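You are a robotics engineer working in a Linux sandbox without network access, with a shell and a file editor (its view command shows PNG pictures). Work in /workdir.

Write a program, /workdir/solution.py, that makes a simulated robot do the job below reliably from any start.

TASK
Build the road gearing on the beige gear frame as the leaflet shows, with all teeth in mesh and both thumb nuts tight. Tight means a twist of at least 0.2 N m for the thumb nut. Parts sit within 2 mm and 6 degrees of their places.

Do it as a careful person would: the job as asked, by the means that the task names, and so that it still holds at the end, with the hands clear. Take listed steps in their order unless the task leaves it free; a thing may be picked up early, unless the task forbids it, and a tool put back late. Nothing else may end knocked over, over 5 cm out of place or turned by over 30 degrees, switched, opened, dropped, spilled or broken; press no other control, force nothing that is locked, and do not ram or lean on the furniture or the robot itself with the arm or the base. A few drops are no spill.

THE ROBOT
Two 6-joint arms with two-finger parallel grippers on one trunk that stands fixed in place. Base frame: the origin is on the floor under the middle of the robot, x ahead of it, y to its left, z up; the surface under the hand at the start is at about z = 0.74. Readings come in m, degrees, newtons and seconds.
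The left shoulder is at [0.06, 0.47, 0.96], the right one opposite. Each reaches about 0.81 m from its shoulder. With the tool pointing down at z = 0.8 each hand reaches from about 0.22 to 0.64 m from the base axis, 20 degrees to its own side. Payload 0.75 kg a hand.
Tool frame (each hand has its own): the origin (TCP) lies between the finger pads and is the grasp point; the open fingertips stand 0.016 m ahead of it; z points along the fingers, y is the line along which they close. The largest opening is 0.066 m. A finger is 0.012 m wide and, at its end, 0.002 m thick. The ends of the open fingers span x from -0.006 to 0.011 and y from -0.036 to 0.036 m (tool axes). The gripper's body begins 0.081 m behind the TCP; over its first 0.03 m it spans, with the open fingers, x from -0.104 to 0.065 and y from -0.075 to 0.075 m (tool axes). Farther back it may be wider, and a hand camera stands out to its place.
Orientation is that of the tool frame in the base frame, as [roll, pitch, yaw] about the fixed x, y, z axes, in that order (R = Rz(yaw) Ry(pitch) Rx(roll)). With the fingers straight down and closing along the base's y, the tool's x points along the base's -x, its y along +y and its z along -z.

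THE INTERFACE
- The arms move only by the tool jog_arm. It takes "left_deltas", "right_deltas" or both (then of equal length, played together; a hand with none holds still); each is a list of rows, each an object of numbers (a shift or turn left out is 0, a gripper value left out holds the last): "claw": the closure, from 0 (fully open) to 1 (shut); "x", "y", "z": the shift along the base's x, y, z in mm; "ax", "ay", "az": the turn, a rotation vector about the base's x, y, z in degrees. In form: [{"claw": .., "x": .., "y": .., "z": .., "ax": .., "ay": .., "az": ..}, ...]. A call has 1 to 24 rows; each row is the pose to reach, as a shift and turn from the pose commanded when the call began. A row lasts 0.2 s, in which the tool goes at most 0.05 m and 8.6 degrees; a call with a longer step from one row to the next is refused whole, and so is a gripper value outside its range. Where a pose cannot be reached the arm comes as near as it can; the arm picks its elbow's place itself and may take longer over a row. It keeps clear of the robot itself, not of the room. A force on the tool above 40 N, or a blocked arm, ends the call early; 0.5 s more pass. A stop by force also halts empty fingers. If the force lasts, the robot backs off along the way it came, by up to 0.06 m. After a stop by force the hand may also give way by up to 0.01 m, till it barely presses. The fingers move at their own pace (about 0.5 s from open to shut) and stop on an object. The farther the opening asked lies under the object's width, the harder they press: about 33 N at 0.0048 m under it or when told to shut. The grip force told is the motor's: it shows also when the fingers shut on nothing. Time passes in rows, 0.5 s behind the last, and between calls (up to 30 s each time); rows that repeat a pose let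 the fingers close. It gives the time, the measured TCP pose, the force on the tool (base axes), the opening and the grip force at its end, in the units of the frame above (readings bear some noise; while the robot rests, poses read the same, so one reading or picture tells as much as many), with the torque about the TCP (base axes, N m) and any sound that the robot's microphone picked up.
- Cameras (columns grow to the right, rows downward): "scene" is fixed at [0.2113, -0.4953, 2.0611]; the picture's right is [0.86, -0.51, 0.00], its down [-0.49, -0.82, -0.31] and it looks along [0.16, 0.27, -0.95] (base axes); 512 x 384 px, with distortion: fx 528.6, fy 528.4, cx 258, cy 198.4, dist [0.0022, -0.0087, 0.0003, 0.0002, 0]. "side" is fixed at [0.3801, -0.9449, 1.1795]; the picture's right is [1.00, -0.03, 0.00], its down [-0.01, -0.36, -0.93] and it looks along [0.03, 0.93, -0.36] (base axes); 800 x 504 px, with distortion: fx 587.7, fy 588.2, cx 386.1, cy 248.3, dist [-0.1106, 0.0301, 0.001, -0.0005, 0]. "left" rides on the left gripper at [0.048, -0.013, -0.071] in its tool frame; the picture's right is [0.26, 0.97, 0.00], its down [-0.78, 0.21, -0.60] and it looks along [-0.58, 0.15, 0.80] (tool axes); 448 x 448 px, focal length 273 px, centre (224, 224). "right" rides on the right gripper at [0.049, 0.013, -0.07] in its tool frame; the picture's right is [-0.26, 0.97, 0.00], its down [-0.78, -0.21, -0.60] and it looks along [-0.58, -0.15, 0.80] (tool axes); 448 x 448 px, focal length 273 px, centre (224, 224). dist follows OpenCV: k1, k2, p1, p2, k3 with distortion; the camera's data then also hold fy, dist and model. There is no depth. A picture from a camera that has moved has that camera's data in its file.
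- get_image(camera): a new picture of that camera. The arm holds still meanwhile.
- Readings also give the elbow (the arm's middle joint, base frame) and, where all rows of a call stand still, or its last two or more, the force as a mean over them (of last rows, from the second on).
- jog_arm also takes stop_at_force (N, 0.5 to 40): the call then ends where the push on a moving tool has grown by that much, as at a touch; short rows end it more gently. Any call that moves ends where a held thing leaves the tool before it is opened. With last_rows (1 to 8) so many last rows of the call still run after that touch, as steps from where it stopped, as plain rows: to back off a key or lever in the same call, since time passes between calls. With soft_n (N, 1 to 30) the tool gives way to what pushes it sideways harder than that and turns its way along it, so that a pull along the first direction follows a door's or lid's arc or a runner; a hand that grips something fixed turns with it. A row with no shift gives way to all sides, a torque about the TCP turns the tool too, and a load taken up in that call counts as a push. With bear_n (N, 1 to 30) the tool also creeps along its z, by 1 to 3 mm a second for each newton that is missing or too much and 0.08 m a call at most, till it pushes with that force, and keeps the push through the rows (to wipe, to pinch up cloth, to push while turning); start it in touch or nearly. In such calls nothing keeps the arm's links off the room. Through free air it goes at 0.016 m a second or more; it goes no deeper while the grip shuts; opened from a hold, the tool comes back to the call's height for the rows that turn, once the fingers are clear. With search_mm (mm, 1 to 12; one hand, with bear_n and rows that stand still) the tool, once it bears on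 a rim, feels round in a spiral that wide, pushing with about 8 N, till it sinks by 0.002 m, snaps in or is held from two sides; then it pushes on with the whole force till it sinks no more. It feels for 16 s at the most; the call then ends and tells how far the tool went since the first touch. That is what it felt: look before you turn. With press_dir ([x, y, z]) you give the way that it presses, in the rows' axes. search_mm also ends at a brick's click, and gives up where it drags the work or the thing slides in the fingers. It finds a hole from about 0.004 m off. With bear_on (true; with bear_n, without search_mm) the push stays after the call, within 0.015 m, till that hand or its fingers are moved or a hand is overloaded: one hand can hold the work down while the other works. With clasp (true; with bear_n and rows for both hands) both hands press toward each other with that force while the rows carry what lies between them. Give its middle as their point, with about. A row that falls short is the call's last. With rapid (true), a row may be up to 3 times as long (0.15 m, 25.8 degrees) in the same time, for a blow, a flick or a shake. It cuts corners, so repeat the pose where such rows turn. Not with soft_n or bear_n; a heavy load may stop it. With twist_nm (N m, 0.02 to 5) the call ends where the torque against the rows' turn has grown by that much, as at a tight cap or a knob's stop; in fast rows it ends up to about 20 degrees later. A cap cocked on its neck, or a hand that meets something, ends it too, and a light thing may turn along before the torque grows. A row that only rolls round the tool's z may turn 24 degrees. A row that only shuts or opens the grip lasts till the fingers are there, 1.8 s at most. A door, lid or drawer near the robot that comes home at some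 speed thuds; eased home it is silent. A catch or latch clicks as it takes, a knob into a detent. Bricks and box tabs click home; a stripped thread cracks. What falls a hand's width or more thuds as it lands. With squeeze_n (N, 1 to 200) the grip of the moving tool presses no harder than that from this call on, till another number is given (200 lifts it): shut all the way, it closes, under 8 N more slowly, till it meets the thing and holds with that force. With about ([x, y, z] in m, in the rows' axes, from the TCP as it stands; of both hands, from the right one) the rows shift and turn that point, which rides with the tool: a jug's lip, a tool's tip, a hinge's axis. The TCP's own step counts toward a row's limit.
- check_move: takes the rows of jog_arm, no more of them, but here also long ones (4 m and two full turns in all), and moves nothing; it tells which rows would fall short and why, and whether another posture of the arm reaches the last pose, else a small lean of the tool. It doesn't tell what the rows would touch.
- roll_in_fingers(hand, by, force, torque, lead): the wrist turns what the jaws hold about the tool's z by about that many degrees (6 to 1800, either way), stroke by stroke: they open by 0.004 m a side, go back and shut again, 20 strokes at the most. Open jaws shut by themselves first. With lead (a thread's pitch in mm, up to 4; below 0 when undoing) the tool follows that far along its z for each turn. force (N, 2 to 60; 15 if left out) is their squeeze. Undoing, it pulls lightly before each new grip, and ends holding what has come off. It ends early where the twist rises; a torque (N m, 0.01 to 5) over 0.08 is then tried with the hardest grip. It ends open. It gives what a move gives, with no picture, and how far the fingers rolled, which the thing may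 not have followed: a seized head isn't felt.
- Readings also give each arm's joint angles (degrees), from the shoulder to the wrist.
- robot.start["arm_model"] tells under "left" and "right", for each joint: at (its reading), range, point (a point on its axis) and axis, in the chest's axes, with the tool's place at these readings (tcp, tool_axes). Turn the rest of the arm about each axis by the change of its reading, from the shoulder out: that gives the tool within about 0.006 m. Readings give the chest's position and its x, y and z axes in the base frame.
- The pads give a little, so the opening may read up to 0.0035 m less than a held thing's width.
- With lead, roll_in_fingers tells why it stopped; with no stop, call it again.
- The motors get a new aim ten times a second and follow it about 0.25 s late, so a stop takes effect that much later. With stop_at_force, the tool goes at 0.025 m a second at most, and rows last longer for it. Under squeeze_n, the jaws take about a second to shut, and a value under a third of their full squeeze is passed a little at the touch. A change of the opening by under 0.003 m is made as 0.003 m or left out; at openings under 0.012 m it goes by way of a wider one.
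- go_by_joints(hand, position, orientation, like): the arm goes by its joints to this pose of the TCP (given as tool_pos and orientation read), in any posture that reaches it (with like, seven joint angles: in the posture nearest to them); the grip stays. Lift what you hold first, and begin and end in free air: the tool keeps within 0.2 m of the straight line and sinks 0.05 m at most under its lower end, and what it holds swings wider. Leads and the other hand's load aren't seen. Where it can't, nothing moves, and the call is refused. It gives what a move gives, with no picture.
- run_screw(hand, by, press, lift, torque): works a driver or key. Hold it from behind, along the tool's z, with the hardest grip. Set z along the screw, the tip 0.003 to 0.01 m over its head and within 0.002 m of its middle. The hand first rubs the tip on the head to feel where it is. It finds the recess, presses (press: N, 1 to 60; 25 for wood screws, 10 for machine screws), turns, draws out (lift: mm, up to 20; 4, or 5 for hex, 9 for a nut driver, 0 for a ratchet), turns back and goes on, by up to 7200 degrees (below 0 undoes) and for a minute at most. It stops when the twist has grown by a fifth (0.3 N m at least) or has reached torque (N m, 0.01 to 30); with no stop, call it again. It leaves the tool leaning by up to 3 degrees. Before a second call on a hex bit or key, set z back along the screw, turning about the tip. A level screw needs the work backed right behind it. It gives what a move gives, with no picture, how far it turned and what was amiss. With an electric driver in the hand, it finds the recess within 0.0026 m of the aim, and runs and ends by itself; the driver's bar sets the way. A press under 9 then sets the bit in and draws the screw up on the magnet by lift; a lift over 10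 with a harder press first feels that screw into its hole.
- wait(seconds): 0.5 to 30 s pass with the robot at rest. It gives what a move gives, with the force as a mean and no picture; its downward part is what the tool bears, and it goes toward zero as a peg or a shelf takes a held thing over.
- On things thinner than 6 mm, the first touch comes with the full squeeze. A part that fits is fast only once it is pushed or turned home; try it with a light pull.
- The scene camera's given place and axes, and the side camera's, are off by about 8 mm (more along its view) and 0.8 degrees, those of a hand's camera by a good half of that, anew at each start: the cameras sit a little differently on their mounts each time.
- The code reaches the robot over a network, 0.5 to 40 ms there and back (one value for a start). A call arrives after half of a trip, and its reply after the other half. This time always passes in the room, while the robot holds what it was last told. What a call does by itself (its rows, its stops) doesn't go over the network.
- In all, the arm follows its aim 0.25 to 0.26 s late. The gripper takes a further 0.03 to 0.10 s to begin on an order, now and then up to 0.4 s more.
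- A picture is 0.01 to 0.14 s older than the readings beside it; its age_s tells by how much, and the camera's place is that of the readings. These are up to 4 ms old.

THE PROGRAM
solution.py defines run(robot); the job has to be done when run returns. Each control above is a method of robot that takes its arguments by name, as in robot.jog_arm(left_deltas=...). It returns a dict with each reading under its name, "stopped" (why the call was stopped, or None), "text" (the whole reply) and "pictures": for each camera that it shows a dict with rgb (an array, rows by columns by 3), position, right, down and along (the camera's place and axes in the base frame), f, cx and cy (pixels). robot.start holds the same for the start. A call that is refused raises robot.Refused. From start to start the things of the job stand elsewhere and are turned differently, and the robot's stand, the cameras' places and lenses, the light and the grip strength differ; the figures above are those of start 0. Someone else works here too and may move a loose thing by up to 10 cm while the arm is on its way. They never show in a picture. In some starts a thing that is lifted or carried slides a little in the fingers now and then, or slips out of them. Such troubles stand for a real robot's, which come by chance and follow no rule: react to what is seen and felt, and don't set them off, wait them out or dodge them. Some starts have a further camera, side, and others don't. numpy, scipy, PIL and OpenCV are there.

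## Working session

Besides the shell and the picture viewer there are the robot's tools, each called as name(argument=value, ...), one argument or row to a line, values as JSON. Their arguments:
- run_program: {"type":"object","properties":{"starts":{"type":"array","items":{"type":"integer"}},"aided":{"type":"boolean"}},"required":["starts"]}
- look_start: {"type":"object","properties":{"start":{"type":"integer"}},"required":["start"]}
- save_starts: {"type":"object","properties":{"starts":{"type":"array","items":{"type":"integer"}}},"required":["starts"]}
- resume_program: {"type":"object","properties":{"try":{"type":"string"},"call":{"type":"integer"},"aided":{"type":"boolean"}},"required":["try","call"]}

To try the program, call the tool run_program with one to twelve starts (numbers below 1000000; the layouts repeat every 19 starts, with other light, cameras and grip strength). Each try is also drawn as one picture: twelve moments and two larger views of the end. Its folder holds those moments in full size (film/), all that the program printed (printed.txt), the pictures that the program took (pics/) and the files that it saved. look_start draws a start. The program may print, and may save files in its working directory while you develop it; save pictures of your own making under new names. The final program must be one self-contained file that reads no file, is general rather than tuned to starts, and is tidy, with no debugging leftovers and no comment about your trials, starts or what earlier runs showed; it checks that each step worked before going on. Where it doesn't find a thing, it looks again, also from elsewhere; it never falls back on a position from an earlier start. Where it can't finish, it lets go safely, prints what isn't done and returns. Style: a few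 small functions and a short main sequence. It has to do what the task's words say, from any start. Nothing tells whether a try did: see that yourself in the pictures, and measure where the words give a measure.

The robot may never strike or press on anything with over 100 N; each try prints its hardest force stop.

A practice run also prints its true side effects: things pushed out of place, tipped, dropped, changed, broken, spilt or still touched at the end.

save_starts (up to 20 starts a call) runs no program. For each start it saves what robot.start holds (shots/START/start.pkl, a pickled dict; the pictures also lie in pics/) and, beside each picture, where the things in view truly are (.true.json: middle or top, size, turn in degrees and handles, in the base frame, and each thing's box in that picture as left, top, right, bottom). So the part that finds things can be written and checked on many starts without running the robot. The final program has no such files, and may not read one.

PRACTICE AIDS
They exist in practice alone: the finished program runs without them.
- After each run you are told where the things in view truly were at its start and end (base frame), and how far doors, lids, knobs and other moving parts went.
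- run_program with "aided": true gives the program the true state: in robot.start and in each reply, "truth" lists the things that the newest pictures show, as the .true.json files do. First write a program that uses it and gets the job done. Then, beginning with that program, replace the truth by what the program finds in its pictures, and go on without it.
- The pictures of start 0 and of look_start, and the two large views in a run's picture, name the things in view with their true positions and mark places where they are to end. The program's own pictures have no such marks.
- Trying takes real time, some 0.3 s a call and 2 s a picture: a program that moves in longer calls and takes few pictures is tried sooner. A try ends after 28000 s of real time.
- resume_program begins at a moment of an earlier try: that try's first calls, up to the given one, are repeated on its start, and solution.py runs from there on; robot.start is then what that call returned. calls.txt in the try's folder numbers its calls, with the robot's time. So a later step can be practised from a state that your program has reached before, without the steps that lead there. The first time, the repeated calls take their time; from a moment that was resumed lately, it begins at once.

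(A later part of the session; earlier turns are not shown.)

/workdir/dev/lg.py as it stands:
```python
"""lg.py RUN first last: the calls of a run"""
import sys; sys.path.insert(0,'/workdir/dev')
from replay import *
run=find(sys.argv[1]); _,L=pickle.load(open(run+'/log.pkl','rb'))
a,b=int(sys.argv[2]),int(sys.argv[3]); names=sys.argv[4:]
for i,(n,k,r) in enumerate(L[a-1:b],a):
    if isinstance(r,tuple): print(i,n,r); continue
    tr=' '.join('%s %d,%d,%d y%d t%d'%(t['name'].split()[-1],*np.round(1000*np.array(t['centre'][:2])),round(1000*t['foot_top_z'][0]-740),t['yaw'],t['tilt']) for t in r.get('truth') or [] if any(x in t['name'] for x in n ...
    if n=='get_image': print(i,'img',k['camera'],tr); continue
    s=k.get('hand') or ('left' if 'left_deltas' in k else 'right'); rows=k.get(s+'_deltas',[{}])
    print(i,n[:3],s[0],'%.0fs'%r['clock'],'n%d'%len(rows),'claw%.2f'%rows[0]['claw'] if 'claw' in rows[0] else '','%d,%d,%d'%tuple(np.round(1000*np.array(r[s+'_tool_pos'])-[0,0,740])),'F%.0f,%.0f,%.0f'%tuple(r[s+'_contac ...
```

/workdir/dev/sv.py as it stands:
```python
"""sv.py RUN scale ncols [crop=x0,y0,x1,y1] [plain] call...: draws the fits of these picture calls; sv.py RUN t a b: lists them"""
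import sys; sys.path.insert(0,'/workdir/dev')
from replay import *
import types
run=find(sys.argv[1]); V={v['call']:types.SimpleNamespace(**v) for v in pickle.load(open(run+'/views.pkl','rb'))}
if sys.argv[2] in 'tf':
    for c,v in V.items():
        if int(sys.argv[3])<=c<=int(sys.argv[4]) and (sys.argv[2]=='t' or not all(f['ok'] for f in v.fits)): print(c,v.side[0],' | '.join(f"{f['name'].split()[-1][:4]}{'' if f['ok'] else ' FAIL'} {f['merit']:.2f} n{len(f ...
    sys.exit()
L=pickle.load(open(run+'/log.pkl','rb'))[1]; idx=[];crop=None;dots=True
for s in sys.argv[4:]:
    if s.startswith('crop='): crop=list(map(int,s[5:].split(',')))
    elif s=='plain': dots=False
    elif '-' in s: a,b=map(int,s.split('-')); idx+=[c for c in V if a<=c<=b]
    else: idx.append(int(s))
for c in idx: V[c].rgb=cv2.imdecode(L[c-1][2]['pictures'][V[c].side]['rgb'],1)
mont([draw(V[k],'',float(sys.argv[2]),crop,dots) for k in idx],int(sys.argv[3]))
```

run_program(
  starts=[1,2,4,9,13,17,22,26,28,31,35,37],
  aided=true,
)

```text
start 1: the program ran to its end; ended at 512 s after 358 calls; force stops 0; side effects: none; picture: runs/033_start1/film.png
truly, at the start (base frame, m): crank pinion middle [0.418, 0.134, 0.759], turned 119.0 degrees; idler gear middle [0.578, 0.19, 0.759], turned -97.0 degrees; double gear middle [0.475, 0.236, 0.759], turned -180.0 degrees; shaft spacer middle [0.369, -0.035, 0.747], turned 96.0 degrees; final wheel middle [0.348, -0.197, 0.752], turned -97.0 degrees; bridge bar middle [0.306, 0.065, 0.762], turned -90.0 degrees; thumb nut middle [0.368, 0.255, 0.747], turned 138.0 degrees; thumb nut middle [0.543, -0.22, 0.747], turned 95.0 degrees; bar rest middle [0.306, 0.065, 0.749], turned -90.0 degrees
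truly, at the end (base frame, m): crank pinion middle [0.556, 0.092, 0.787], turned 95.0 degrees; idler gear middle [0.556, 0.05, 0.787], turned -50.0 degrees; double gear middle [0.556, -0.011, 0.787], turned 107.0 degrees; shaft spacer middle [0.556, -0.069, 0.775], turned 89.0 degrees; final wheel middle [0.556, -0.068, 0.794], turned -155.0 degrees; bridge bar middle [0.556, 0.011, 0.811], turned -90.0 degrees; thumb nut middle [0.556, 0.093, 0.827], turned 69.0 degrees; thumb nut middle [0.556, -0.069, 0.827], turned 102.0 degrees; valve spindle middle [0.577, 0.578, 0.765], turned -90.0 degrees; spindle rest middle [0.576, 0.575, 0.753], turned -90.0 degrees
c241 try2   0.6,0.5,0.2 r0.1,-0.0 F-8,-6,13 M0.03 g25.3 T 556,-68,42 y-155 t0
c358 Done: the gearing is built and both thumb nuts are tight.

start 2: the program ran to its end; ended at 530 s after 365 calls; force stops 0; side effects: none; picture: runs/033_start2/film.png
truly, at the start (base frame, m): crank pinion middle [0.431, 0.231, 0.759], turned -162.0 degrees; idler gear middle [0.548, 0.197, 0.759], turned -38.0 degrees; double gear middle [0.358, 0.127, 0.759], turned 122.0 degrees; shaft spacer middle [0.443, -0.12, 0.747], turned -116.0 degrees; final wheel middle [0.345, -0.258, 0.752], turned -65.0 degrees; bridge bar middle [0.32, -0.032, 0.762], turned -108.0 degrees; thumb nut middle [0.444, -0.268, 0.747], turned -111.0 degrees; thumb nut middle [0.463, 0.068, 0.747], turned 135.0 degrees; bar rest middle [0.32, -0.032, 0.749], turned -108.0 degrees; leaflet middle [0.726, -0.095, 0.873], turned -95.0 degrees
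truly, at the end (base frame, m): crank pinion middle [0.556, 0.043, 0.787], turned 138.0 degrees; idler gear middle [0.556, -0.001, 0.787], turned -60.0 degrees; double gear middle [0.556, -0.06, 0.787], turned 87.0 degrees; shaft spacer middle [0.556, -0.118, 0.775], turned -93.0 degrees; final wheel middle [0.556, -0.118, 0.794], turned -20.0 degrees; bridge bar middle [0.557, -0.037, 0.811], turned -90.0 degrees; thumb nut middle [0.556, -0.119, 0.827], turned -88.0 degrees; thumb nut middle [0.556, 0.043, 0.827], turned 128.0 degrees; valve spindle middle [0.577, 0.528, 0.765], turned -90.0 degrees; spindle rest middle [0.576, 0.525, 0.753], turned -90.0 degrees
c365 Done: the gearing is built and both thumb nuts are tight.

start 4: the program ran to its end; ended at 544 s after 384 calls; force stops 0; side effects: none; picture: runs/033_start4/film.png
truly, at the start (base frame, m): crank pinion middle [0.425, -0.017, 0.759], turned 91.0 degrees; idler gear middle [0.347, 0.102, 0.759], turned 176.0 degrees; double gear middle [0.365, 0.298, 0.759], turned -175.0 degrees; shaft spacer middle [0.372, -0.178, 0.747], turned 156.0 degrees; final wheel middle [0.289, -0.264, 0.752], turned 80.0 degrees; bridge bar middle [0.292, -0.088, 0.762], turned -90.0 degrees; thumb nut middle [0.543, 0.241, 0.747], turned -71.0 degrees; thumb nut middle [0.401, -0.243, 0.747], turned 180.0 degrees; bar rest middle [0.292, -0.088, 0.749], turned -90.0 degrees
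truly, at the end (base frame, m): crank pinion middle [0.506, 0.043, 0.787], turned 75.0 degrees; idler gear middle [0.506, 0.0, 0.787], turned 166.0 degrees; double gear middle [0.506, -0.061, 0.787], turned -112.0 degrees; shaft spacer middle [0.506, -0.119, 0.775], turned -161.0 degrees; final wheel middle [0.506, -0.119, 0.794], turned 82.0 degrees; bridge bar middle [0.507, -0.037, 0.811], turned -90.0 degrees; thumb nut middle [0.506, 0.043, 0.827], turned -102.0 degrees; thumb nut middle [0.506, -0.118, 0.827], turned -155.0 degrees; valve spindle middle [0.527, 0.528, 0.765], turned -90.0 degrees; spindle rest middle [0.526, 0.525, 0.753], turned -90.0 degrees
c343 Trouble: the right arm was stopped: stopped in row 5 (right hand): the held thing left the tool; the commanded pose is now the measured one
c384 Done: the gearing is built and both thumb nuts are tight.

start 9: the program ran to its end; ended at 649 s after 415 calls; force stops 0; side effects: none; picture: runs/033_start9/film.png
truly, at the start (base frame, m): crank pinion middle [0.497, -0.21, 0.759], turned -126.0 degrees; idler gear middle [0.506, 0.279, 0.759], turned -90.0 degrees; double gear middle [0.308, 0.362, 0.759], turned 103.0 degrees; shaft spacer middle [0.402, -0.04, 0.747], turned -62.0 degrees; final wheel middle [0.318, -0.209, 0.752], turned -83.0 degrees; bridge bar middle [0.297, 0.022, 0.762], turned -108.0 degrees; thumb nut middle [0.285, 0.224, 0.747], turned 145.0 degrees; thumb nut middle [0.607, -0.265, 0.747], turned 8.0 degrees; bar rest middle [0.297, 0.022, 0.749], turned -108.0 degrees
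truly, at the end (base frame, m): crank pinion middle [0.506, 0.093, 0.787], turned -96.0 degrees; idler gear middle [0.506, 0.05, 0.787], turned -132.0 degrees; double gear middle [0.506, -0.01, 0.787], turned 165.0 degrees; shaft spacer middle [0.506, -0.068, 0.775], turned -39.0 degrees; final wheel middle [0.506, -0.068, 0.794], turned -111.0 degrees; bridge bar middle [0.507, 0.012, 0.811], turned -90.0 degrees; thumb nut middle [0.506, 0.093, 0.827], turned -159.0 degrees; thumb nut middle [0.506, -0.068, 0.827], turned 37.0 degrees; valve spindle middle [0.527, 0.578, 0.765], turned -90.0 degrees; spindle rest middle [0.526, 0.575, 0.753], turned -90.0 degrees
c165 Trouble: the left arm was stopped: stopped in row 8 (left hand): the held thing left the tool; the commanded pose is now the measured one
c190 Trouble: the right arm was stopped: stopped in row 5 (right hand): the held thing left the tool; the commanded pose is now the measured one
c201 Trouble: the double gear is not where the scene camera showed it
c415 Done: the gearing is built and both thumb nuts are tight.

start 13: the program ran to its end; ended at 1529 s after 814 calls; force stops 0; side effects: none; picture: runs/033_start13/film.png
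truly, at the start (base frame, m): crank pinion middle [0.445, 0.021, 0.759], turned -174.0 degrees; idler gear middle [0.466, 0.293, 0.759], turned 154.0 degrees; double gear middle [0.34, 0.233, 0.759], turned -139.0 degrees; shaft spacer middle [0.449, 0.136, 0.747], turned 100.0 degrees; final wheel middle [0.457, -0.203, 0.752], turned 120.0 degrees; bridge bar middle [0.337, -0.046, 0.762], turned -102.0 degrees; thumb nut middle [0.609, 0.182, 0.747], turned 14.0 degrees; thumb nut middle [0.518, 0.2, 0.747], turned -155.0 degrees; bar rest middle [0.337, -0.046, 0.749], turned -102.0 degrees
truly, at the end (base frame, m): crank pinion middle [0.556, 0.093, 0.787], turned -158.0 degrees; idler gear middle [0.556, 0.05, 0.787], turned -104.0 degrees; double gear middle [0.556, -0.011, 0.787], turned -60.0 degrees; shaft spacer middle [0.556, -0.069, 0.775], turned 107.0 degrees; final wheel middle [0.556, -0.068, 0.794], turned 159.0 degrees; bridge bar middle [0.556, 0.011, 0.811], turned -90.0 degrees; thumb nut middle [0.393, 0.103, 0.746], turned -173.0 degrees; thumb nut middle [0.556, 0.093, 0.827], turned -159.0 degrees; valve spindle middle [0.577, 0.578, 0.765], turned -90.0 degrees; spindle rest middle [0.576, 0.575, 0.753], turned -90.0 degrees
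c167 Trouble: the right arm cannot reach where it has to
c183 Trouble: the right arm cannot reach where it has to
c199 Trouble: the right arm cannot reach where it has to
c437 Trouble: the right arm was stopped: stopped in row 6 (right hand): the held thing left the tool; the commanded pose is now the measured one
c485 Trouble: the thumb nut does not sit on its seat
c570 try2   1.0,-3.0,4.7 r-1.1,-0.5 F-6,6,9 M-0.03 g25.6 T 557,-75,88 y31 t173
c582 try3   3.0,-3.7,4.7 r-1.3,-0.2 F-5,4,10 M-0.06 g25.6 T 558,-75,88 y31 t176
c595 try4   2.5,1.1,-9.5 r-0.8,-0.8 F-18,20,16 M-0.11 g25.6 T 556,-69,75 y35 t180
c600 Trouble: the thumb nut does not sit on its seat
c611 Trouble: the thumb nut is not where the scene camera showed it
c666 Trouble: the thumb nut sits so in the fingers that the hand has no room at its seat
c733 Trouble: the thumb nut sits so in the fingers that the hand has no room at its seat
c799 Trouble: the thumb nut sits so in the fingers that the hand has no room at its seat
c814 Not done: mount the thumb nut

start 17: the program ran to its end; ended at 648 s after 421 calls; force stops 0; side effects: none; picture: runs/033_start17/film.png
truly, at the start (base frame, m): crank pinion middle [0.47, 0.103, 0.759], turned 105.0 degrees; idler gear middle [0.476, 0.183, 0.759], turned 78.0 degrees; double gear middle [0.365, 0.246, 0.759], turned -40.0 degrees; shaft spacer middle [0.426, -0.072, 0.747], turned -166.0 degrees; final wheel middle [0.39, -0.216, 0.752], turned -109.0 degrees; bridge bar middle [0.306, 0.055, 0.762], turned -89.0 degrees; thumb nut middle [0.614, 0.218, 0.747], turned 85.0 degrees; thumb nut middle [0.492, -0.166, 0.747], turned 140.0 degrees; bar rest middle [0.306, 0.055, 0.749], turned -89.0 degrees; valve spindle middle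 [0.577, 0.578, 0.765], turned -90.0 degrees
truly, at the end (base frame, m): crank pinion middle [0.556, 0.093, 0.787], turned 95.0 degrees; idler gear middle [0.556, 0.05, 0.787], turned 60.0 degrees; double gear middle [0.556, -0.01, 0.787], turned -139.0 degrees; shaft spacer middle [0.556, -0.068, 0.775], turned -151.0 degrees; final wheel middle [0.556, -0.068, 0.794], turned -58.0 degrees; bridge bar middle [0.557, 0.012, 0.811], turned -90.0 degrees; thumb nut middle [0.556, 0.093, 0.827], turned -35.0 degrees; thumb nut middle [0.556, -0.069, 0.827], turned 136.0 degrees; valve spindle middle [0.577, 0.578, 0.765], turned -90.0 degrees; spindle rest middle [0.576, 0.575, 0.753], turned -90.0 degrees
c306 Trouble: the left arm was stopped: stopped in row 5 (left hand): the held thing left the tool; the commanded pose is now the measured one
c327 Trouble: the thumb nut sits so in the fingers that the hand has no room at its seat
c421 Done: the gearing is built and both thumb nuts are tight.

start 22: the program ran to its end; ended at 651 s after 430 calls; force stops 0; side effects: none; picture: runs/033_start22/film.png
truly, at the start (base frame, m): crank pinion middle [0.362, 0.307, 0.759], turned 3.0 degrees; idler gear middle [0.526, 0.163, 0.759], turned -2.0 degrees; double gear middle [0.466, 0.302, 0.759], turned 166.0 degrees; shaft spacer middle [0.414, -0.228, 0.747], turned -133.0 degrees; final wheel middle [0.514, -0.26, 0.752], turned 3.0 degrees; bridge bar middle [0.284, -0.154, 0.762], turned -97.0 degrees; thumb nut middle [0.399, 0.198, 0.747], turned -100.0 degrees; thumb nut middle [0.367, 0.108, 0.747], turned -54.0 degrees; bar rest middle [0.284, -0.154, 0.749], turned -97.0 degrees; valve spindle middle [0.527, 0.528, 0.765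], turned -90.0 degrees; spindle rest middle [0.526, 0.525, 0.753], turned -90.0 degrees; leaflet middle [0.734, -0.06, 0.873], turned -88.0 degrees; cylinder oiler middle [0.646, 0.51, 0.759], turned -90.0 degrees
truly, at the end (base frame, m): crank pinion middle [0.506, 0.043, 0.787], turned -72.0 degrees; idler gear middle [0.506, 0.0, 0.787], turned -2.0 degrees; double gear middle [0.506, -0.061, 0.787], turned 57.0 degrees; shaft spacer middle [0.506, -0.118, 0.775], turned -88.0 degrees; final wheel middle [0.506, -0.118, 0.794], turned 24.0 degrees; bridge bar middle [0.507, -0.037, 0.811], turned -90.0 degrees; thumb nut middle [0.506, -0.118, 0.827], turned -145.0 degrees; thumb nut middle [0.506, 0.043, 0.827], turned -69.0 degrees; valve spindle middle [0.527, 0.528, 0.765], turned -90.0 degrees; spindle rest middle [0.526, 0.525, 0.753], turned -90.0 degrees
c77 Trouble: the left arm was stopped: stopped in row 5 (left hand): the held thing left the tool; the commanded pose is now the measured one
c89 Trouble: the idler gear is no longer where it was
c156 Trouble: the left arm was stopped: stopped in row 5 (left hand): the held thing left the tool; the commanded pose is now the measured one
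c430 Done: the gearing is built and both thumb nuts are tight.

start 26: the program ran to its end; ended at 556 s after 374 calls; force stops 0; side effects: none; picture: runs/033_start26/film.png
truly, at the start (base frame, m): crank pinion middle [0.456, 0.009, 0.759], turned -155.0 degrees; idler gear middle [0.518, 0.242, 0.759], turned 62.0 degrees; double gear middle [0.316, 0.262, 0.759], turned 178.0 degrees; shaft spacer middle [0.576, -0.233, 0.747], turned 107.0 degrees; final wheel middle [0.343, -0.209, 0.752], turned -44.0 degrees; bridge bar middle [0.34, 0.042, 0.762], turned -113.0 degrees; thumb nut middle [0.482, -0.174, 0.747], turned 4.0 degrees; thumb nut middle [0.378, -0.089, 0.747], turned 5.0 degrees; bar rest middle [0.34, 0.042, 0.749], turned -113.0 degrees
truly, at the end (base frame, m): crank pinion middle [0.556, 0.093, 0.787], turned -141.0 degrees; idler gear middle [0.556, 0.05, 0.787], turned 115.0 degrees; double gear middle [0.556, -0.011, 0.787], turned 79.0 degrees; shaft spacer middle [0.556, -0.069, 0.775], turned 153.0 degrees; final wheel middle [0.556, -0.068, 0.794], turned 4.0 degrees; bridge bar middle [0.557, 0.012, 0.811], turned -90.0 degrees; thumb nut middle [0.556, -0.068, 0.827], turned 12.0 degrees; thumb nut middle [0.556, 0.093, 0.827], turned 29.0 degrees; valve spindle middle [0.577, 0.578, 0.765], turned -90.0 degrees; spindle rest middle [0.576, 0.575, 0.753], turned -90.0 degrees
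c374 Done: the gearing is built and both thumb nuts are tight.

start 28: the program ran to its end; ended at 836 s after 468 calls; force stops 0; side effects: none; picture: runs/033_start28/film.png
truly, at the start (base frame, m): crank pinion middle [0.497, -0.21, 0.759], turned -126.0 degrees; idler gear middle [0.506, 0.279, 0.759], turned -90.0 degrees; double gear middle [0.308, 0.362, 0.759], turned 103.0 degrees; shaft spacer middle [0.402, -0.04, 0.747], turned -62.0 degrees; final wheel middle [0.318, -0.209, 0.752], turned -83.0 degrees; bridge bar middle [0.297, 0.022, 0.762], turned -108.0 degrees; thumb nut middle [0.285, 0.224, 0.747], turned 145.0 degrees; thumb nut middle [0.607, -0.265, 0.747], turned 8.0 degrees; bar rest middle [0.297, 0.022, 0.749], turned -108.0 degrees
truly, at the end (base frame, m): crank pinion middle [0.506, 0.092, 0.787], turned -92.0 degrees; idler gear middle [0.506, 0.05, 0.787], turned -118.0 degrees; double gear middle [0.506, -0.011, 0.787], turned 168.0 degrees; shaft spacer middle [0.506, -0.068, 0.775], turned -39.0 degrees; final wheel middle [0.506, -0.069, 0.794], turned -111.0 degrees; bridge bar middle [0.507, 0.011, 0.811], turned -90.0 degrees; thumb nut middle [0.506, 0.093, 0.827], turned 172.0 degrees; thumb nut middle [0.506, -0.069, 0.827], turned 28.0 degrees; valve spindle middle [0.527, 0.578, 0.765], turned -90.0 degrees; spindle rest middle [0.526, 0.575, 0.753], turned -90.0 degrees
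c165 Trouble: the left arm was stopped: stopped in row 8 (left hand): the held thing left the tool; the commanded pose is now the measured one
c318 Trouble: the left arm was stopped: stopped in row 7 (left hand): the held thing left the tool; the commanded pose is now the measured one
c326 Trouble: no hand can take the thumb nut as it lies
c334 Trouble: no hand can take the thumb nut as it lies
c468 Done: the gearing is built and both thumb nuts are tight.

start 31: the program ran to its end; ended at 664 s after 437 calls; force stops 0; side effects: none; picture: runs/033_start31/film.png
truly, at the start (base frame, m): crank pinion middle [0.408, 0.189, 0.759], turned -51.0 degrees; idler gear middle [0.543, 0.282, 0.759], turned -119.0 degrees; double gear middle [0.439, 0.28, 0.759], turned 3.0 degrees; shaft spacer middle [0.563, -0.19, 0.747], turned 153.0 degrees; final wheel middle [0.381, -0.212, 0.752], turned -119.0 degrees; bridge bar middle [0.359, 0.026, 0.762], turned -118.0 degrees; thumb nut middle [0.307, 0.27, 0.747], turned -174.0 degrees; thumb nut middle [0.66, 0.088, 0.747], turned 146.0 degrees; bar rest middle [0.359, 0.026, 0.749], turned -118.0 degrees
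truly, at the end (base frame, m): crank pinion middle [0.556, 0.093, 0.787], turned -85.0 degrees; idler gear middle [0.556, 0.05, 0.787], turned -48.0 degrees; double gear middle [0.556, -0.011, 0.787], turned 51.0 degrees; shaft spacer middle [0.556, -0.068, 0.775], turned -152.0 degrees; final wheel middle [0.556, -0.068, 0.794], turned -70.0 degrees; bridge bar middle [0.557, 0.012, 0.811], turned -90.0 degrees; thumb nut middle [0.556, -0.069, 0.827], turned -91.0 degrees; thumb nut middle [0.556, 0.093, 0.827], turned 124.0 degrees; valve spindle middle [0.577, 0.578, 0.765], turned -90.0 degrees; spindle rest middle [0.576, 0.575, 0.753], turned -90.0 degrees
c332 try2   0.6,-1.0,0.0 r-0.1,-0.1 F-3,6,15 M-0.08 g21.6 T 557,11,67 y-90 t0
c437 Done: the gearing is built and both thumb nuts are tight.

start 35: the program ran to its end; ended at 469 s after 336 calls; force stops 0; side effects: none; picture: runs/033_start35/film.png
truly, at the start (base frame, m): crank pinion middle [0.409, -0.008, 0.759], turned 12.0 degrees; idler gear middle [0.443, -0.108, 0.759], turned 5.0 degrees; double gear middle [0.345, 0.119, 0.759], turned 121.0 degrees; shaft spacer middle [0.377, -0.312, 0.747], turned 42.0 degrees; final wheel middle [0.36, -0.407, 0.752], turned -167.0 degrees; bridge bar middle [0.304, -0.192, 0.762], turned -90.0 degrees; thumb nut middle [0.485, 0.044, 0.747], turned 86.0 degrees; thumb nut middle [0.424, -0.18, 0.747], turned 174.0 degrees; bar rest middle [0.304, -0.192, 0.749], turned -90.0 degrees; valve spindle middle [0.577, 0.378, 0.765], turned -90.0 degrees
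truly, at the end (base frame, m): crank pinion middle [0.556, -0.107, 0.787], turned 18.0 degrees; idler gear middle [0.556, -0.15, 0.787], turned 6.0 degrees; double gear middle [0.556, -0.21, 0.787], turned 91.0 degrees; shaft spacer middle [0.556, -0.268, 0.775], turned 103.0 degrees; final wheel middle [0.556, -0.268, 0.794], turned -127.0 degrees; bridge bar middle [0.557, -0.188, 0.811], turned -90.0 degrees; thumb nut middle [0.556, -0.268, 0.827], turned 37.0 degrees; thumb nut middle [0.556, -0.107, 0.827], turned -177.0 degrees
c336 Done: the gearing is built and both thumb nuts are tight.

start 37: the program ran to its end; ended at 529 s after 364 calls; force stops 0; side effects: none; picture: runs/033_start37/film.png
truly, at the start (base frame, m): crank pinion middle [0.551, 0.215, 0.759], turned -9.0 degrees; idler gear middle [0.509, 0.312, 0.759], turned -4.0 degrees; double gear middle [0.377, 0.242, 0.759], turned 80.0 degrees; shaft spacer middle [0.644, -0.184, 0.747], turned -21.0 degrees; final wheel middle [0.337, -0.229, 0.752], turned 128.0 degrees; bridge bar middle [0.327, 0.055, 0.762], turned -83.0 degrees; thumb nut middle [0.41, -0.025, 0.747], turned -24.0 degrees; thumb nut middle [0.455, 0.093, 0.747], turned 167.0 degrees; bar rest middle [0.327, 0.055, 0.749], turned -83.0 degrees; leaflet middle [0.786, 0.103, 0.873], turned -93.0 degrees
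truly, at the end (base frame, m): crank pinion middle [0.556, 0.092, 0.787], turned -19.0 degrees; idler gear middle [0.556, 0.05, 0.787], turned -131.0 degrees; double gear middle [0.556, -0.011, 0.787], turned -14.0 degrees; shaft spacer middle [0.556, -0.069, 0.775], turned 10.0 degrees; final wheel middle [0.556, -0.069, 0.794], turned -165.0 degrees; bridge bar middle [0.556, 0.012, 0.811], turned -90.0 degrees; thumb nut middle [0.556, -0.069, 0.827], turned -18.0 degrees; thumb nut middle [0.556, 0.093, 0.827], turned 174.0 degrees; valve spindle middle [0.577, 0.578, 0.765], turned -90.0 degrees; spindle rest middle [0.576, 0.575, 0.753], turned -90.0 degrees
c364 Done: the gearing is built and both thumb nuts are tight.
```

```bash
cd /workdir; awk '{c=substr($1,2)+0; if ((c>=150 && c<=215) || c>=410) print}' runs/033_start13/notes.txt | cut -c1-140; echo; cat runs/033_start*/notes.txt | grep ' seat [0-9i]' | awk '{print $3}' | sort -n | tail -14 | tr '\n' ' '
```

```text
c167 Trouble: the right arm cannot reach where it has to
c175 plan shaft spacer -107,124,0 t0 T 449,136,0 y100 t0 | 6.3 r 40/60>40/75 al0
c183 Trouble: the right arm cannot reach where it has to
c191 plan shaft spacer -107,124,0 t0 T 449,136,0 y100 t0 | 6.4 r 40/60>40/75 al0
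c199 Trouble: the right arm cannot reach where it has to
c207 plan shaft spacer -106,124,0 t0 T 449,136,0 y100 t0 | 5.7 l 16/-45>16/-45 al0 relay lean 0
c425 plan thumb nut -162,94,0 t0 T 394,106,0 y-31 t0 | 1.7 r 36/60>36/30 al0
c436 seat 0.2
c437 Trouble: the right arm was stopped: stopped in row 6 (right hand): the held thing left the tool; the commanded pose is now the measured
c447 plan thumb nut -96,36,-0 t0 T 461,48,0 y172 t180 | 1.7 r 32/45>32/45 al0
c458 seat 0.2
c480 try1   1.5,0.9,-11.1 r-0.1,-0.5 F-8,-5,13 M0.01 g25.6 T 556,-68,75 y164 t180
c485 Trouble: the thumb nut does not sit on its seat
c496 plan thumb nut 1,-80,87 t178 T 556,-68,75 y164 t180 | 15.8 r -56/-87>35/60 al0 relay lean 90
c526 plan thumb nut -160,115,14 t92 T 391,118,0 y-29 t90 | 1.7 l -37/-119>55/-60 al0
c542 seat 1.2
c553 try1   2.8,-2.2,4.5 r-1.0,-1.0 F-5,5,8 M-0.04 g25.6 T 558,-74,88 y31 t172
c570 try2   1.0,-3.0,4.7 r-1.1,-0.5 F-6,6,9 M-0.03 g25.6 T 557,-75,88 y31 t173
c582 try3   3.0,-3.7,4.7 r-1.3,-0.2 F-5,4,10 M-0.06 g25.6 T 558,-75,88 y31 t176
c595 try4   2.5,1.1,-9.5 r-0.8,-0.8 F-18,20,16 M-0.11 g25.6 T 556,-69,75 y35 t180
c600 Trouble: the thumb nut does not sit on its seat
c611 Trouble: the thumb nut is not where the scene camera showed it
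c620 plan thumb nut 1,-81,87 t178 T 556,-69,75 y35 t180 | 15.9 r -56/-85>35/60 al0 relay lean 90
c650 plan thumb nut -154,112,14 t92 T 397,115,-5 y151 t90 | 2.0 l -37/-119>55/-60 al0
c666 seat inf
c666 Trouble: the thumb nut sits so in the fingers that the hand has no room at its seat
c686 plan thumb nut -159,93,14 t178  | 26.1 l 48/-135>-40/-150 al0 relay lean 90
c718 plan thumb nut -150,105,14 t91 T 397,112,-5 y121 t90 | 1.4 l -36/-150>55/-60 al0
c733 seat inf
c733 Trouble: the thumb nut sits so in the fingers that the hand has no room at its seat
c752 plan thumb nut -171,88,14 t178  | 26.0 l 48/-120>-40/-150 al0 relay lean 90
c784 plan thumb nut -149,105,14 t91 T 397,111,-5 y120 t90 | 1.4 l -36/-150>55/-60 al0
c799 seat inf
c799 Trouble: the thumb nut sits so in the fingers that the hand has no room at its seat
c814 Not done: mount the thumb nut

1.4 1.4 1.4 1.4 1.4 1.5 1.5 2.1 2.2 2.2 2.2 2.6 2.7 3.4 
```

```bash
cd /workdir; for s in 17 28; do echo == $s; awk '{c=substr($1,2)+0; if (c>=290) print}' runs/033_start$s/notes.txt | cut -c1-140 | grep -v 'left   \|try1'; done; echo == 9;  awk '{c=substr($1,2)+0; if (c>=150&&c<=240) print}' runs/033_start9/notes.txt | cut -c1-140;  echo == 22;  awk '{c=substr($1,2)+0; if (c>=60&&c<=120) print}' runs/033_start22/notes.txt | cut -c1-140
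```

```text
== 17
c296 plan thumb nut 57,205,0 t0 T 614,218,0 y85 t0 | 1.3 l 27/-16>27/-30 al0
c306 Trouble: the left arm was stopped: stopped in row 5 (left hand): the held thing left the tool; the commanded pose is now the measured o
c316 plan thumb nut 49,210,13 t91 T 599,225,-4 y65 t90 | 1.7 l 31/-25>-60/90 al0
c327 seat inf
c327 Trouble: the thumb nut sits so in the fingers that the hand has no room at its seat
c345 plan thumb nut -136,-15,0 t0 T 420,-1,0 y-43 t0 | 1.3 l 27/-46>27/-30 al0
c356 seat 0.2
c387 plan thumb nut -64,-177,0 t0 T 492,-166,0 y140 t0 | 1.5 r 22/44>22/45 al0
c399 seat 0.4
c421 Done: the gearing is built and both thumb nuts are tight.
== 28
c306 plan thumb nut -222,211,0 t0 T 285,224,0 y145 t0 | 1.5 l 16/-90>16/-45 al0
c317 seat 0.3
c318 Trouble: the left arm was stopped: stopped in row 7 (left hand): the held thing left the tool; the commanded pose is now the measured o
c326 plan thumb nut -138,217,12 t178 T 369,229,0 y87 t180 | 37.4 l -33/-30>55/-90 al0 relay lean 90
c326 Trouble: no hand can take the thumb nut as it lies
c334 plan thumb nut -137,217,12 t178 T 369,229,0 y87 t180 | 37.6 l -33/-30>55/-90 al0 relay lean 90
c334 Trouble: no hand can take the thumb nut as it lies
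c342 plan thumb nut -137,217,13 t178 T 369,229,0 y87 t180 | 34.5 l -33/-30>55/-90 al0 relay lean 90
c371 plan thumb nut -131,-119,15 t89 T 375,-113,-5 y1 t90 | 5.1 r 54/91>-35/-60 al0 relay lean 0
c400 plan thumb nut -139,-118,-0 t0 T 367,-105,0 y150 t0 | 1.7 l 32/-60>32/-45 al0
c411 seat 0.1
c435 plan thumb nut 104,-275,0 t0 T 607,-265,0 y8 t0 | 1.3 r 27/15>27/45 al0
c447 seat 0.2
c468 Done: the gearing is built and both thumb nuts are tight.
== 9
c159 seat 1.0
c165 Trouble: the left arm was stopped: stopped in row 8 (left hand): the held thing left the tool; the commanded pose is now the measured o
c174 plan double gear -0,-22,37 t1 T 506,-11,36 y172 t2 | 1.9 r 33/37>32/60 al0
c189 seat 0.9
c190 Trouble: the right arm was stopped: stopped in row 5 (right hand): the held thing left the tool; the commanded pose is now the measured
c201 Trouble: the double gear is not where the scene camera showed it
c217 plan shaft spacer -104,-52,0 t0 T 402,-40,0 y-62 t0 | 1.7 r 22/45>22/75 al0
c228 seat 0.8
== 22
c61 left   0.1,-0.2,-1.4 r0.3,-0.6 F0,-1,-2 M0.03 g32.0 T 506,43,28 y-71 t0
c67 plan idler gear 19,200,-0 t0 T 526,163,0 y-2 t0 | 1.9 l 36/-5>36/-90 al0
c77 Trouble: the left arm was stopped: stopped in row 5 (left hand): the held thing left the tool; the commanded pose is now the measured on
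c86 plan idler gear 17,211,-0 t0 T 523,173,0 y1 t0 | 1.9 l 36/1>36/-90 al0
c89 Trouble: the idler gear is no longer where it was
c96 plan idler gear 68,257,-0 t0 T 575,222,0 y0 t0 | 1.9 l 36/-0>36/-90 al0
c108 seat 1.4
```

```bash
cd /workdir; cat dev/replay.py | head -50; python dev/lg.py 033_start13 174 184 spacer | cut -c1-150; python dev/sv.py 033_start13 t 447 447;  python dev/lg.py 033_start13 662 680 nut | cut -c1-150
```

```text
"""replay.py RUN [source]: runs the source on the recorded replies; keeps every fit for drawing."""
import sys,pickle,glob,os,time,io,contextlib
import numpy as np, cv2
np.set_printoptions(precision=2,suppress=True,linewidth=200)
class End(BaseException): pass
class Fake:
    replaying=True
    class Refused(Exception): pass
    def __init__(s,run):
        s.start,s.log=pickle.load(open(f'{run}/log.pkl','rb')); s.i=0
    def __getattr__(s,name):
        def call(**kw):
            if s.i>=len(s.log): raise End('end of log')
            n,k,r=s.log[s.i]
            if n!=name or (name=='jog_arm' and set(k)!=set(kw)) or (name=='get_image' and k!=kw): raise End(f'diverged at {s.i}: {n} {list(k)} vs {name} {list(kw)}')
            s.i+=1
            if isinstance(r,tuple): raise s.Refused(r[1])
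            return dict(r,pictures={c:dict(p,rgb=cv2.imdecode(p['rgb'],1)) for c,p in r['pictures'].items()})
        return call
def find(run):
    return run if os.path.isdir(run) else sorted(glob.glob(f'/workdir/runs/{run}*'))[-1]
def load(src):
    G={'__name__':'sol'}; exec(compile(open(src).read(),src,'exec'),G); return G
def replay(run,src=None,hook=None,quiet=False):
    run=find(run); G=load(src or f'{run}/solution.py'); robot=Fake(run); views=[]
    V=G['View']; init=V.__init__
    def init2(s,arm,*a,**k):
        init(s,arm,*a,**k); s.fits=[]; s.call=robot.i; views.append(s); s.rgb=cv2.imdecode(robot.log[robot.i-1][2]['pictures'][arm.side]['rgb'],1); s.gap=arm.gap; s.tool=arm.tool(); s.lens=arm.lens.local
        for v in views[:-1]: v.edginess=v.widened=v.usable=v.image=None
    V.__init__=init2
    tr=G['track']; rf=G['refine']; last=[]
    def rf2(*a,**k):
        r=rf(*a,**k); last.append(r); return r
    G['refine']=rf2
    def tr2(view,thing,things,*a,**k):
        inv=np.linalg.inv; lens=view.arm.lens; before=inv(lens.pose)@thing.pose; del last[:]
        others=[(o.shape,inv(o.pose)@thing.pose) for o in things]
        ok=tr(view,thing,things,*a,**k)
        f=max(last,key=lambda r:r[0]) if last else (0,before)
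        e=G['open_edges'](view,thing,f[1],others); at=view.project(f[1],e)[0]; at=at[view.usable[view.cells(at)]]
        e0=G['open_edges'](view,thing,before,others)
        view.fits.append(dict(name=thing.name,ok=ok,merit=f[0],at=at,at0=view.project(before,e0)[0],seen=f[1],shift=G['as_six'](inv(before)@f[1]),held=thing.holder is not None,others=others,thing=thing,local=thing.local))
        return ok
    G['track']=tr2
    if hook: hook(G,robot)
    with contextlib.redirect_stdout(io.StringIO()) if quiet else contextlib.nullcontext():
        try: G['run'](robot)
        except End as e: print('**',e)
    return G,robot,views
def draw(v,k,sc=1,crop=None,dots=True):
174 jog l 286s n22  425,150,91 F-4,2,0 M-0.01 g29.5/0 spacer 449,136,0 y100 t0 
175 img left spacer 449,136,0 y100 t0
176 jog l 294s n22  268,622,287 F2,1,1 M0.07 g29.5/0 spacer 449,136,0 y100 t0 
177 go_ l 295s n1  267,621,288 F2,2,0 M0.00 g29.5/0 spacer 449,136,0 y100 t0 
178 jog r 300s n24  600,-183,194 F-4,-2,0 M-0.03 g40.1/0 spacer 449,136,0 y100 t0 
179 jog r 303s n11  443,133,87 F-5,-7,1 M0.00 g40.1/0 spacer 449,136,0 y100 t0 
180 jog r 304s n1 claw0.40 443,133,87 F-4,-6,2 M-0.04 g40.1/0 spacer 449,136,0 y100 t0 
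181 img right spacer 449,136,0 y100 t0
182 jog r 306s n5  452,130,51 F-6,-7,1 M-0.02 g40.1/0 spacer 449,136,0 y100 t0 
183 img right spacer 449,136,0 y100 t0
184 jog r 307s n2  452,131,55 F-3,-5,1 M0.00 g40.1/0 spacer 449,136,0 y100 t0 
447 r nut 0.75 n78 d1.3/0.1 | nut 0.79 n100 d0.8/1.7 | nut 0.75 n78 d1.3/0.1
662 jog l 1186s n3  395,101,21 F-2,5,2 M-0.03 g44.5/0 nut 397,115,-5 y151 t90 nut 556,93,81 y-159 t0 
663 jog l 1187s n1 claw1.00 396,101,21 F-2,6,3 M0.01 g25.5/34 nut 398,114,-5 y152 t90 nut 556,93,81 y-159 t0 
664 img left nut 398,114,-5 y152 t90 nut 556,93,81 y-159 t0
665 jog l 1189s n5  394,101,64 F3,-5,-3 M-0.04 g25.5/33 nut 397,114,38 y152 t90 nut 556,93,81 y-159 t0 
666 img left nut 397,114,38 y152 t90 nut 556,93,81 y-159 t0
667 jog l 1190s n2  395,101,63 F0,-2,-1 M-0.04 g25.5/33 nut 397,114,37 y152 t90 nut 556,93,81 y-159 t0 
668 jog l 1194s n16  390,110,69 F-3,2,1 M0.02 g25.5/33 nut 394,107,55 y170 t176 nut 556,93,81 y-159 t0 
669 img left nut 394,107,55 y170 t176 nut 556,93,81 y-159 t0
670 jog l 1196s n5  388,110,28 F1,-0,1 M-0.05 g25.5/34 nut 394,108,13 y172 t174 nut 556,93,81 y-159 t0 
671 jog l 1197s n3  389,110,23 F-3,1,1 M-0.03 g25.5/33 nut 394,108,8 y172 t173 nut 556,93,81 y-159 t0 
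672 jog l 1198s n3  389,110,17 F-3,2,1 M-0.02 g25.5/33 nut 394,107,2 y172 t173 nut 556,93,81 y-159 t0 
673 jog l 1200s n3  389,108,16 F-4,3,7 M-0.02 g25.5/32 nut 395,106,1 y172 t173 nut 556,93,81 y-159 t0 
674 jog l 1201s n3  391,107,16 F-5,5,11 M0.01 g25.5/33 nut 397,105,1 y172 t173 nut 556,93,81 y-159 t0 
675 jog l 1202s n2  391,106,16 F-1,1,1 M0.04 g25.5/33 nut 397,105,1 y172 t173 nut 556,93,81 y-159 t0 
676 jog l 1202s n1 claw0.43 392,106,17 F-1,-0,-1 M0.06 g37.4/0  
677 jog l 1204s n7  392,107,70 F2,-2,-2 M0.06 g37.4/0  
678 jog l 1205s n2  393,106,70 F1,0,-1 M-0.01 g37.4/0  
679 jog l 1208s n7  393,107,120 F2,-0,-2 M-0.06 g37.4/0  
680 jog l 1213s n24  344,563,266 F3,1,1 M-0.01 g37.4/0  
```

```bash
cd /workdir; python dev/sv.py 033_start13 t 440 460 | cut -c1-200;  python dev/sv.py 033_start13 t 520 526 | cut -c1-100; python dev/sv.py 033_start13 t 644 666 | cut -c1-100
```

```text
447 r nut 0.75 n78 d1.3/0.1 | nut 0.79 n100 d0.8/1.7 | nut 0.75 n78 d1.3/0.1
450 r nut 0.74 n78 d2.3/0.2
452 r nut 0.75 n78 d0.9/0.1
454 r nut 0.64 n78 d0.4/0.0
456 r nut 0.56 n52 d1.9/0.6
458 r nut 0.63 n52 d0.2/0.2
460 r nut 0.67 n52 d0.5/0.2 | fram 0.83 n23 d0.3/0.2
524 r nut FAIL 0.37 n78 d7.3/0.5 | nut 0.50 n100 d9.4/1.4 | nut FAIL 0.37 n78 d7.3/0.5 | nut 0.58 n7
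526 r nut 0.79 n78 d0.9/0.3
648 r nut FAIL 0.39 n78 d5.4/0.2 | nut 0.47 n100 d10.2/2.5 | nut FAIL 0.39 n78 d5.4/0.2 | nut 0.60 n
650 r nut 0.78 n78 d1.0/0.5
657 l nut 0.71 n69 d2.3/2.8
659 l nut 0.65 n78 d1.6/0.7
661 l nut 0.50 n78 d0.2/0.2 | nut 0.51 n78 d2.4/6.8
664 l nut 0.47 n61 d4.5/7.6
666 l nut 0.51 n61 d0.6/0.9
```

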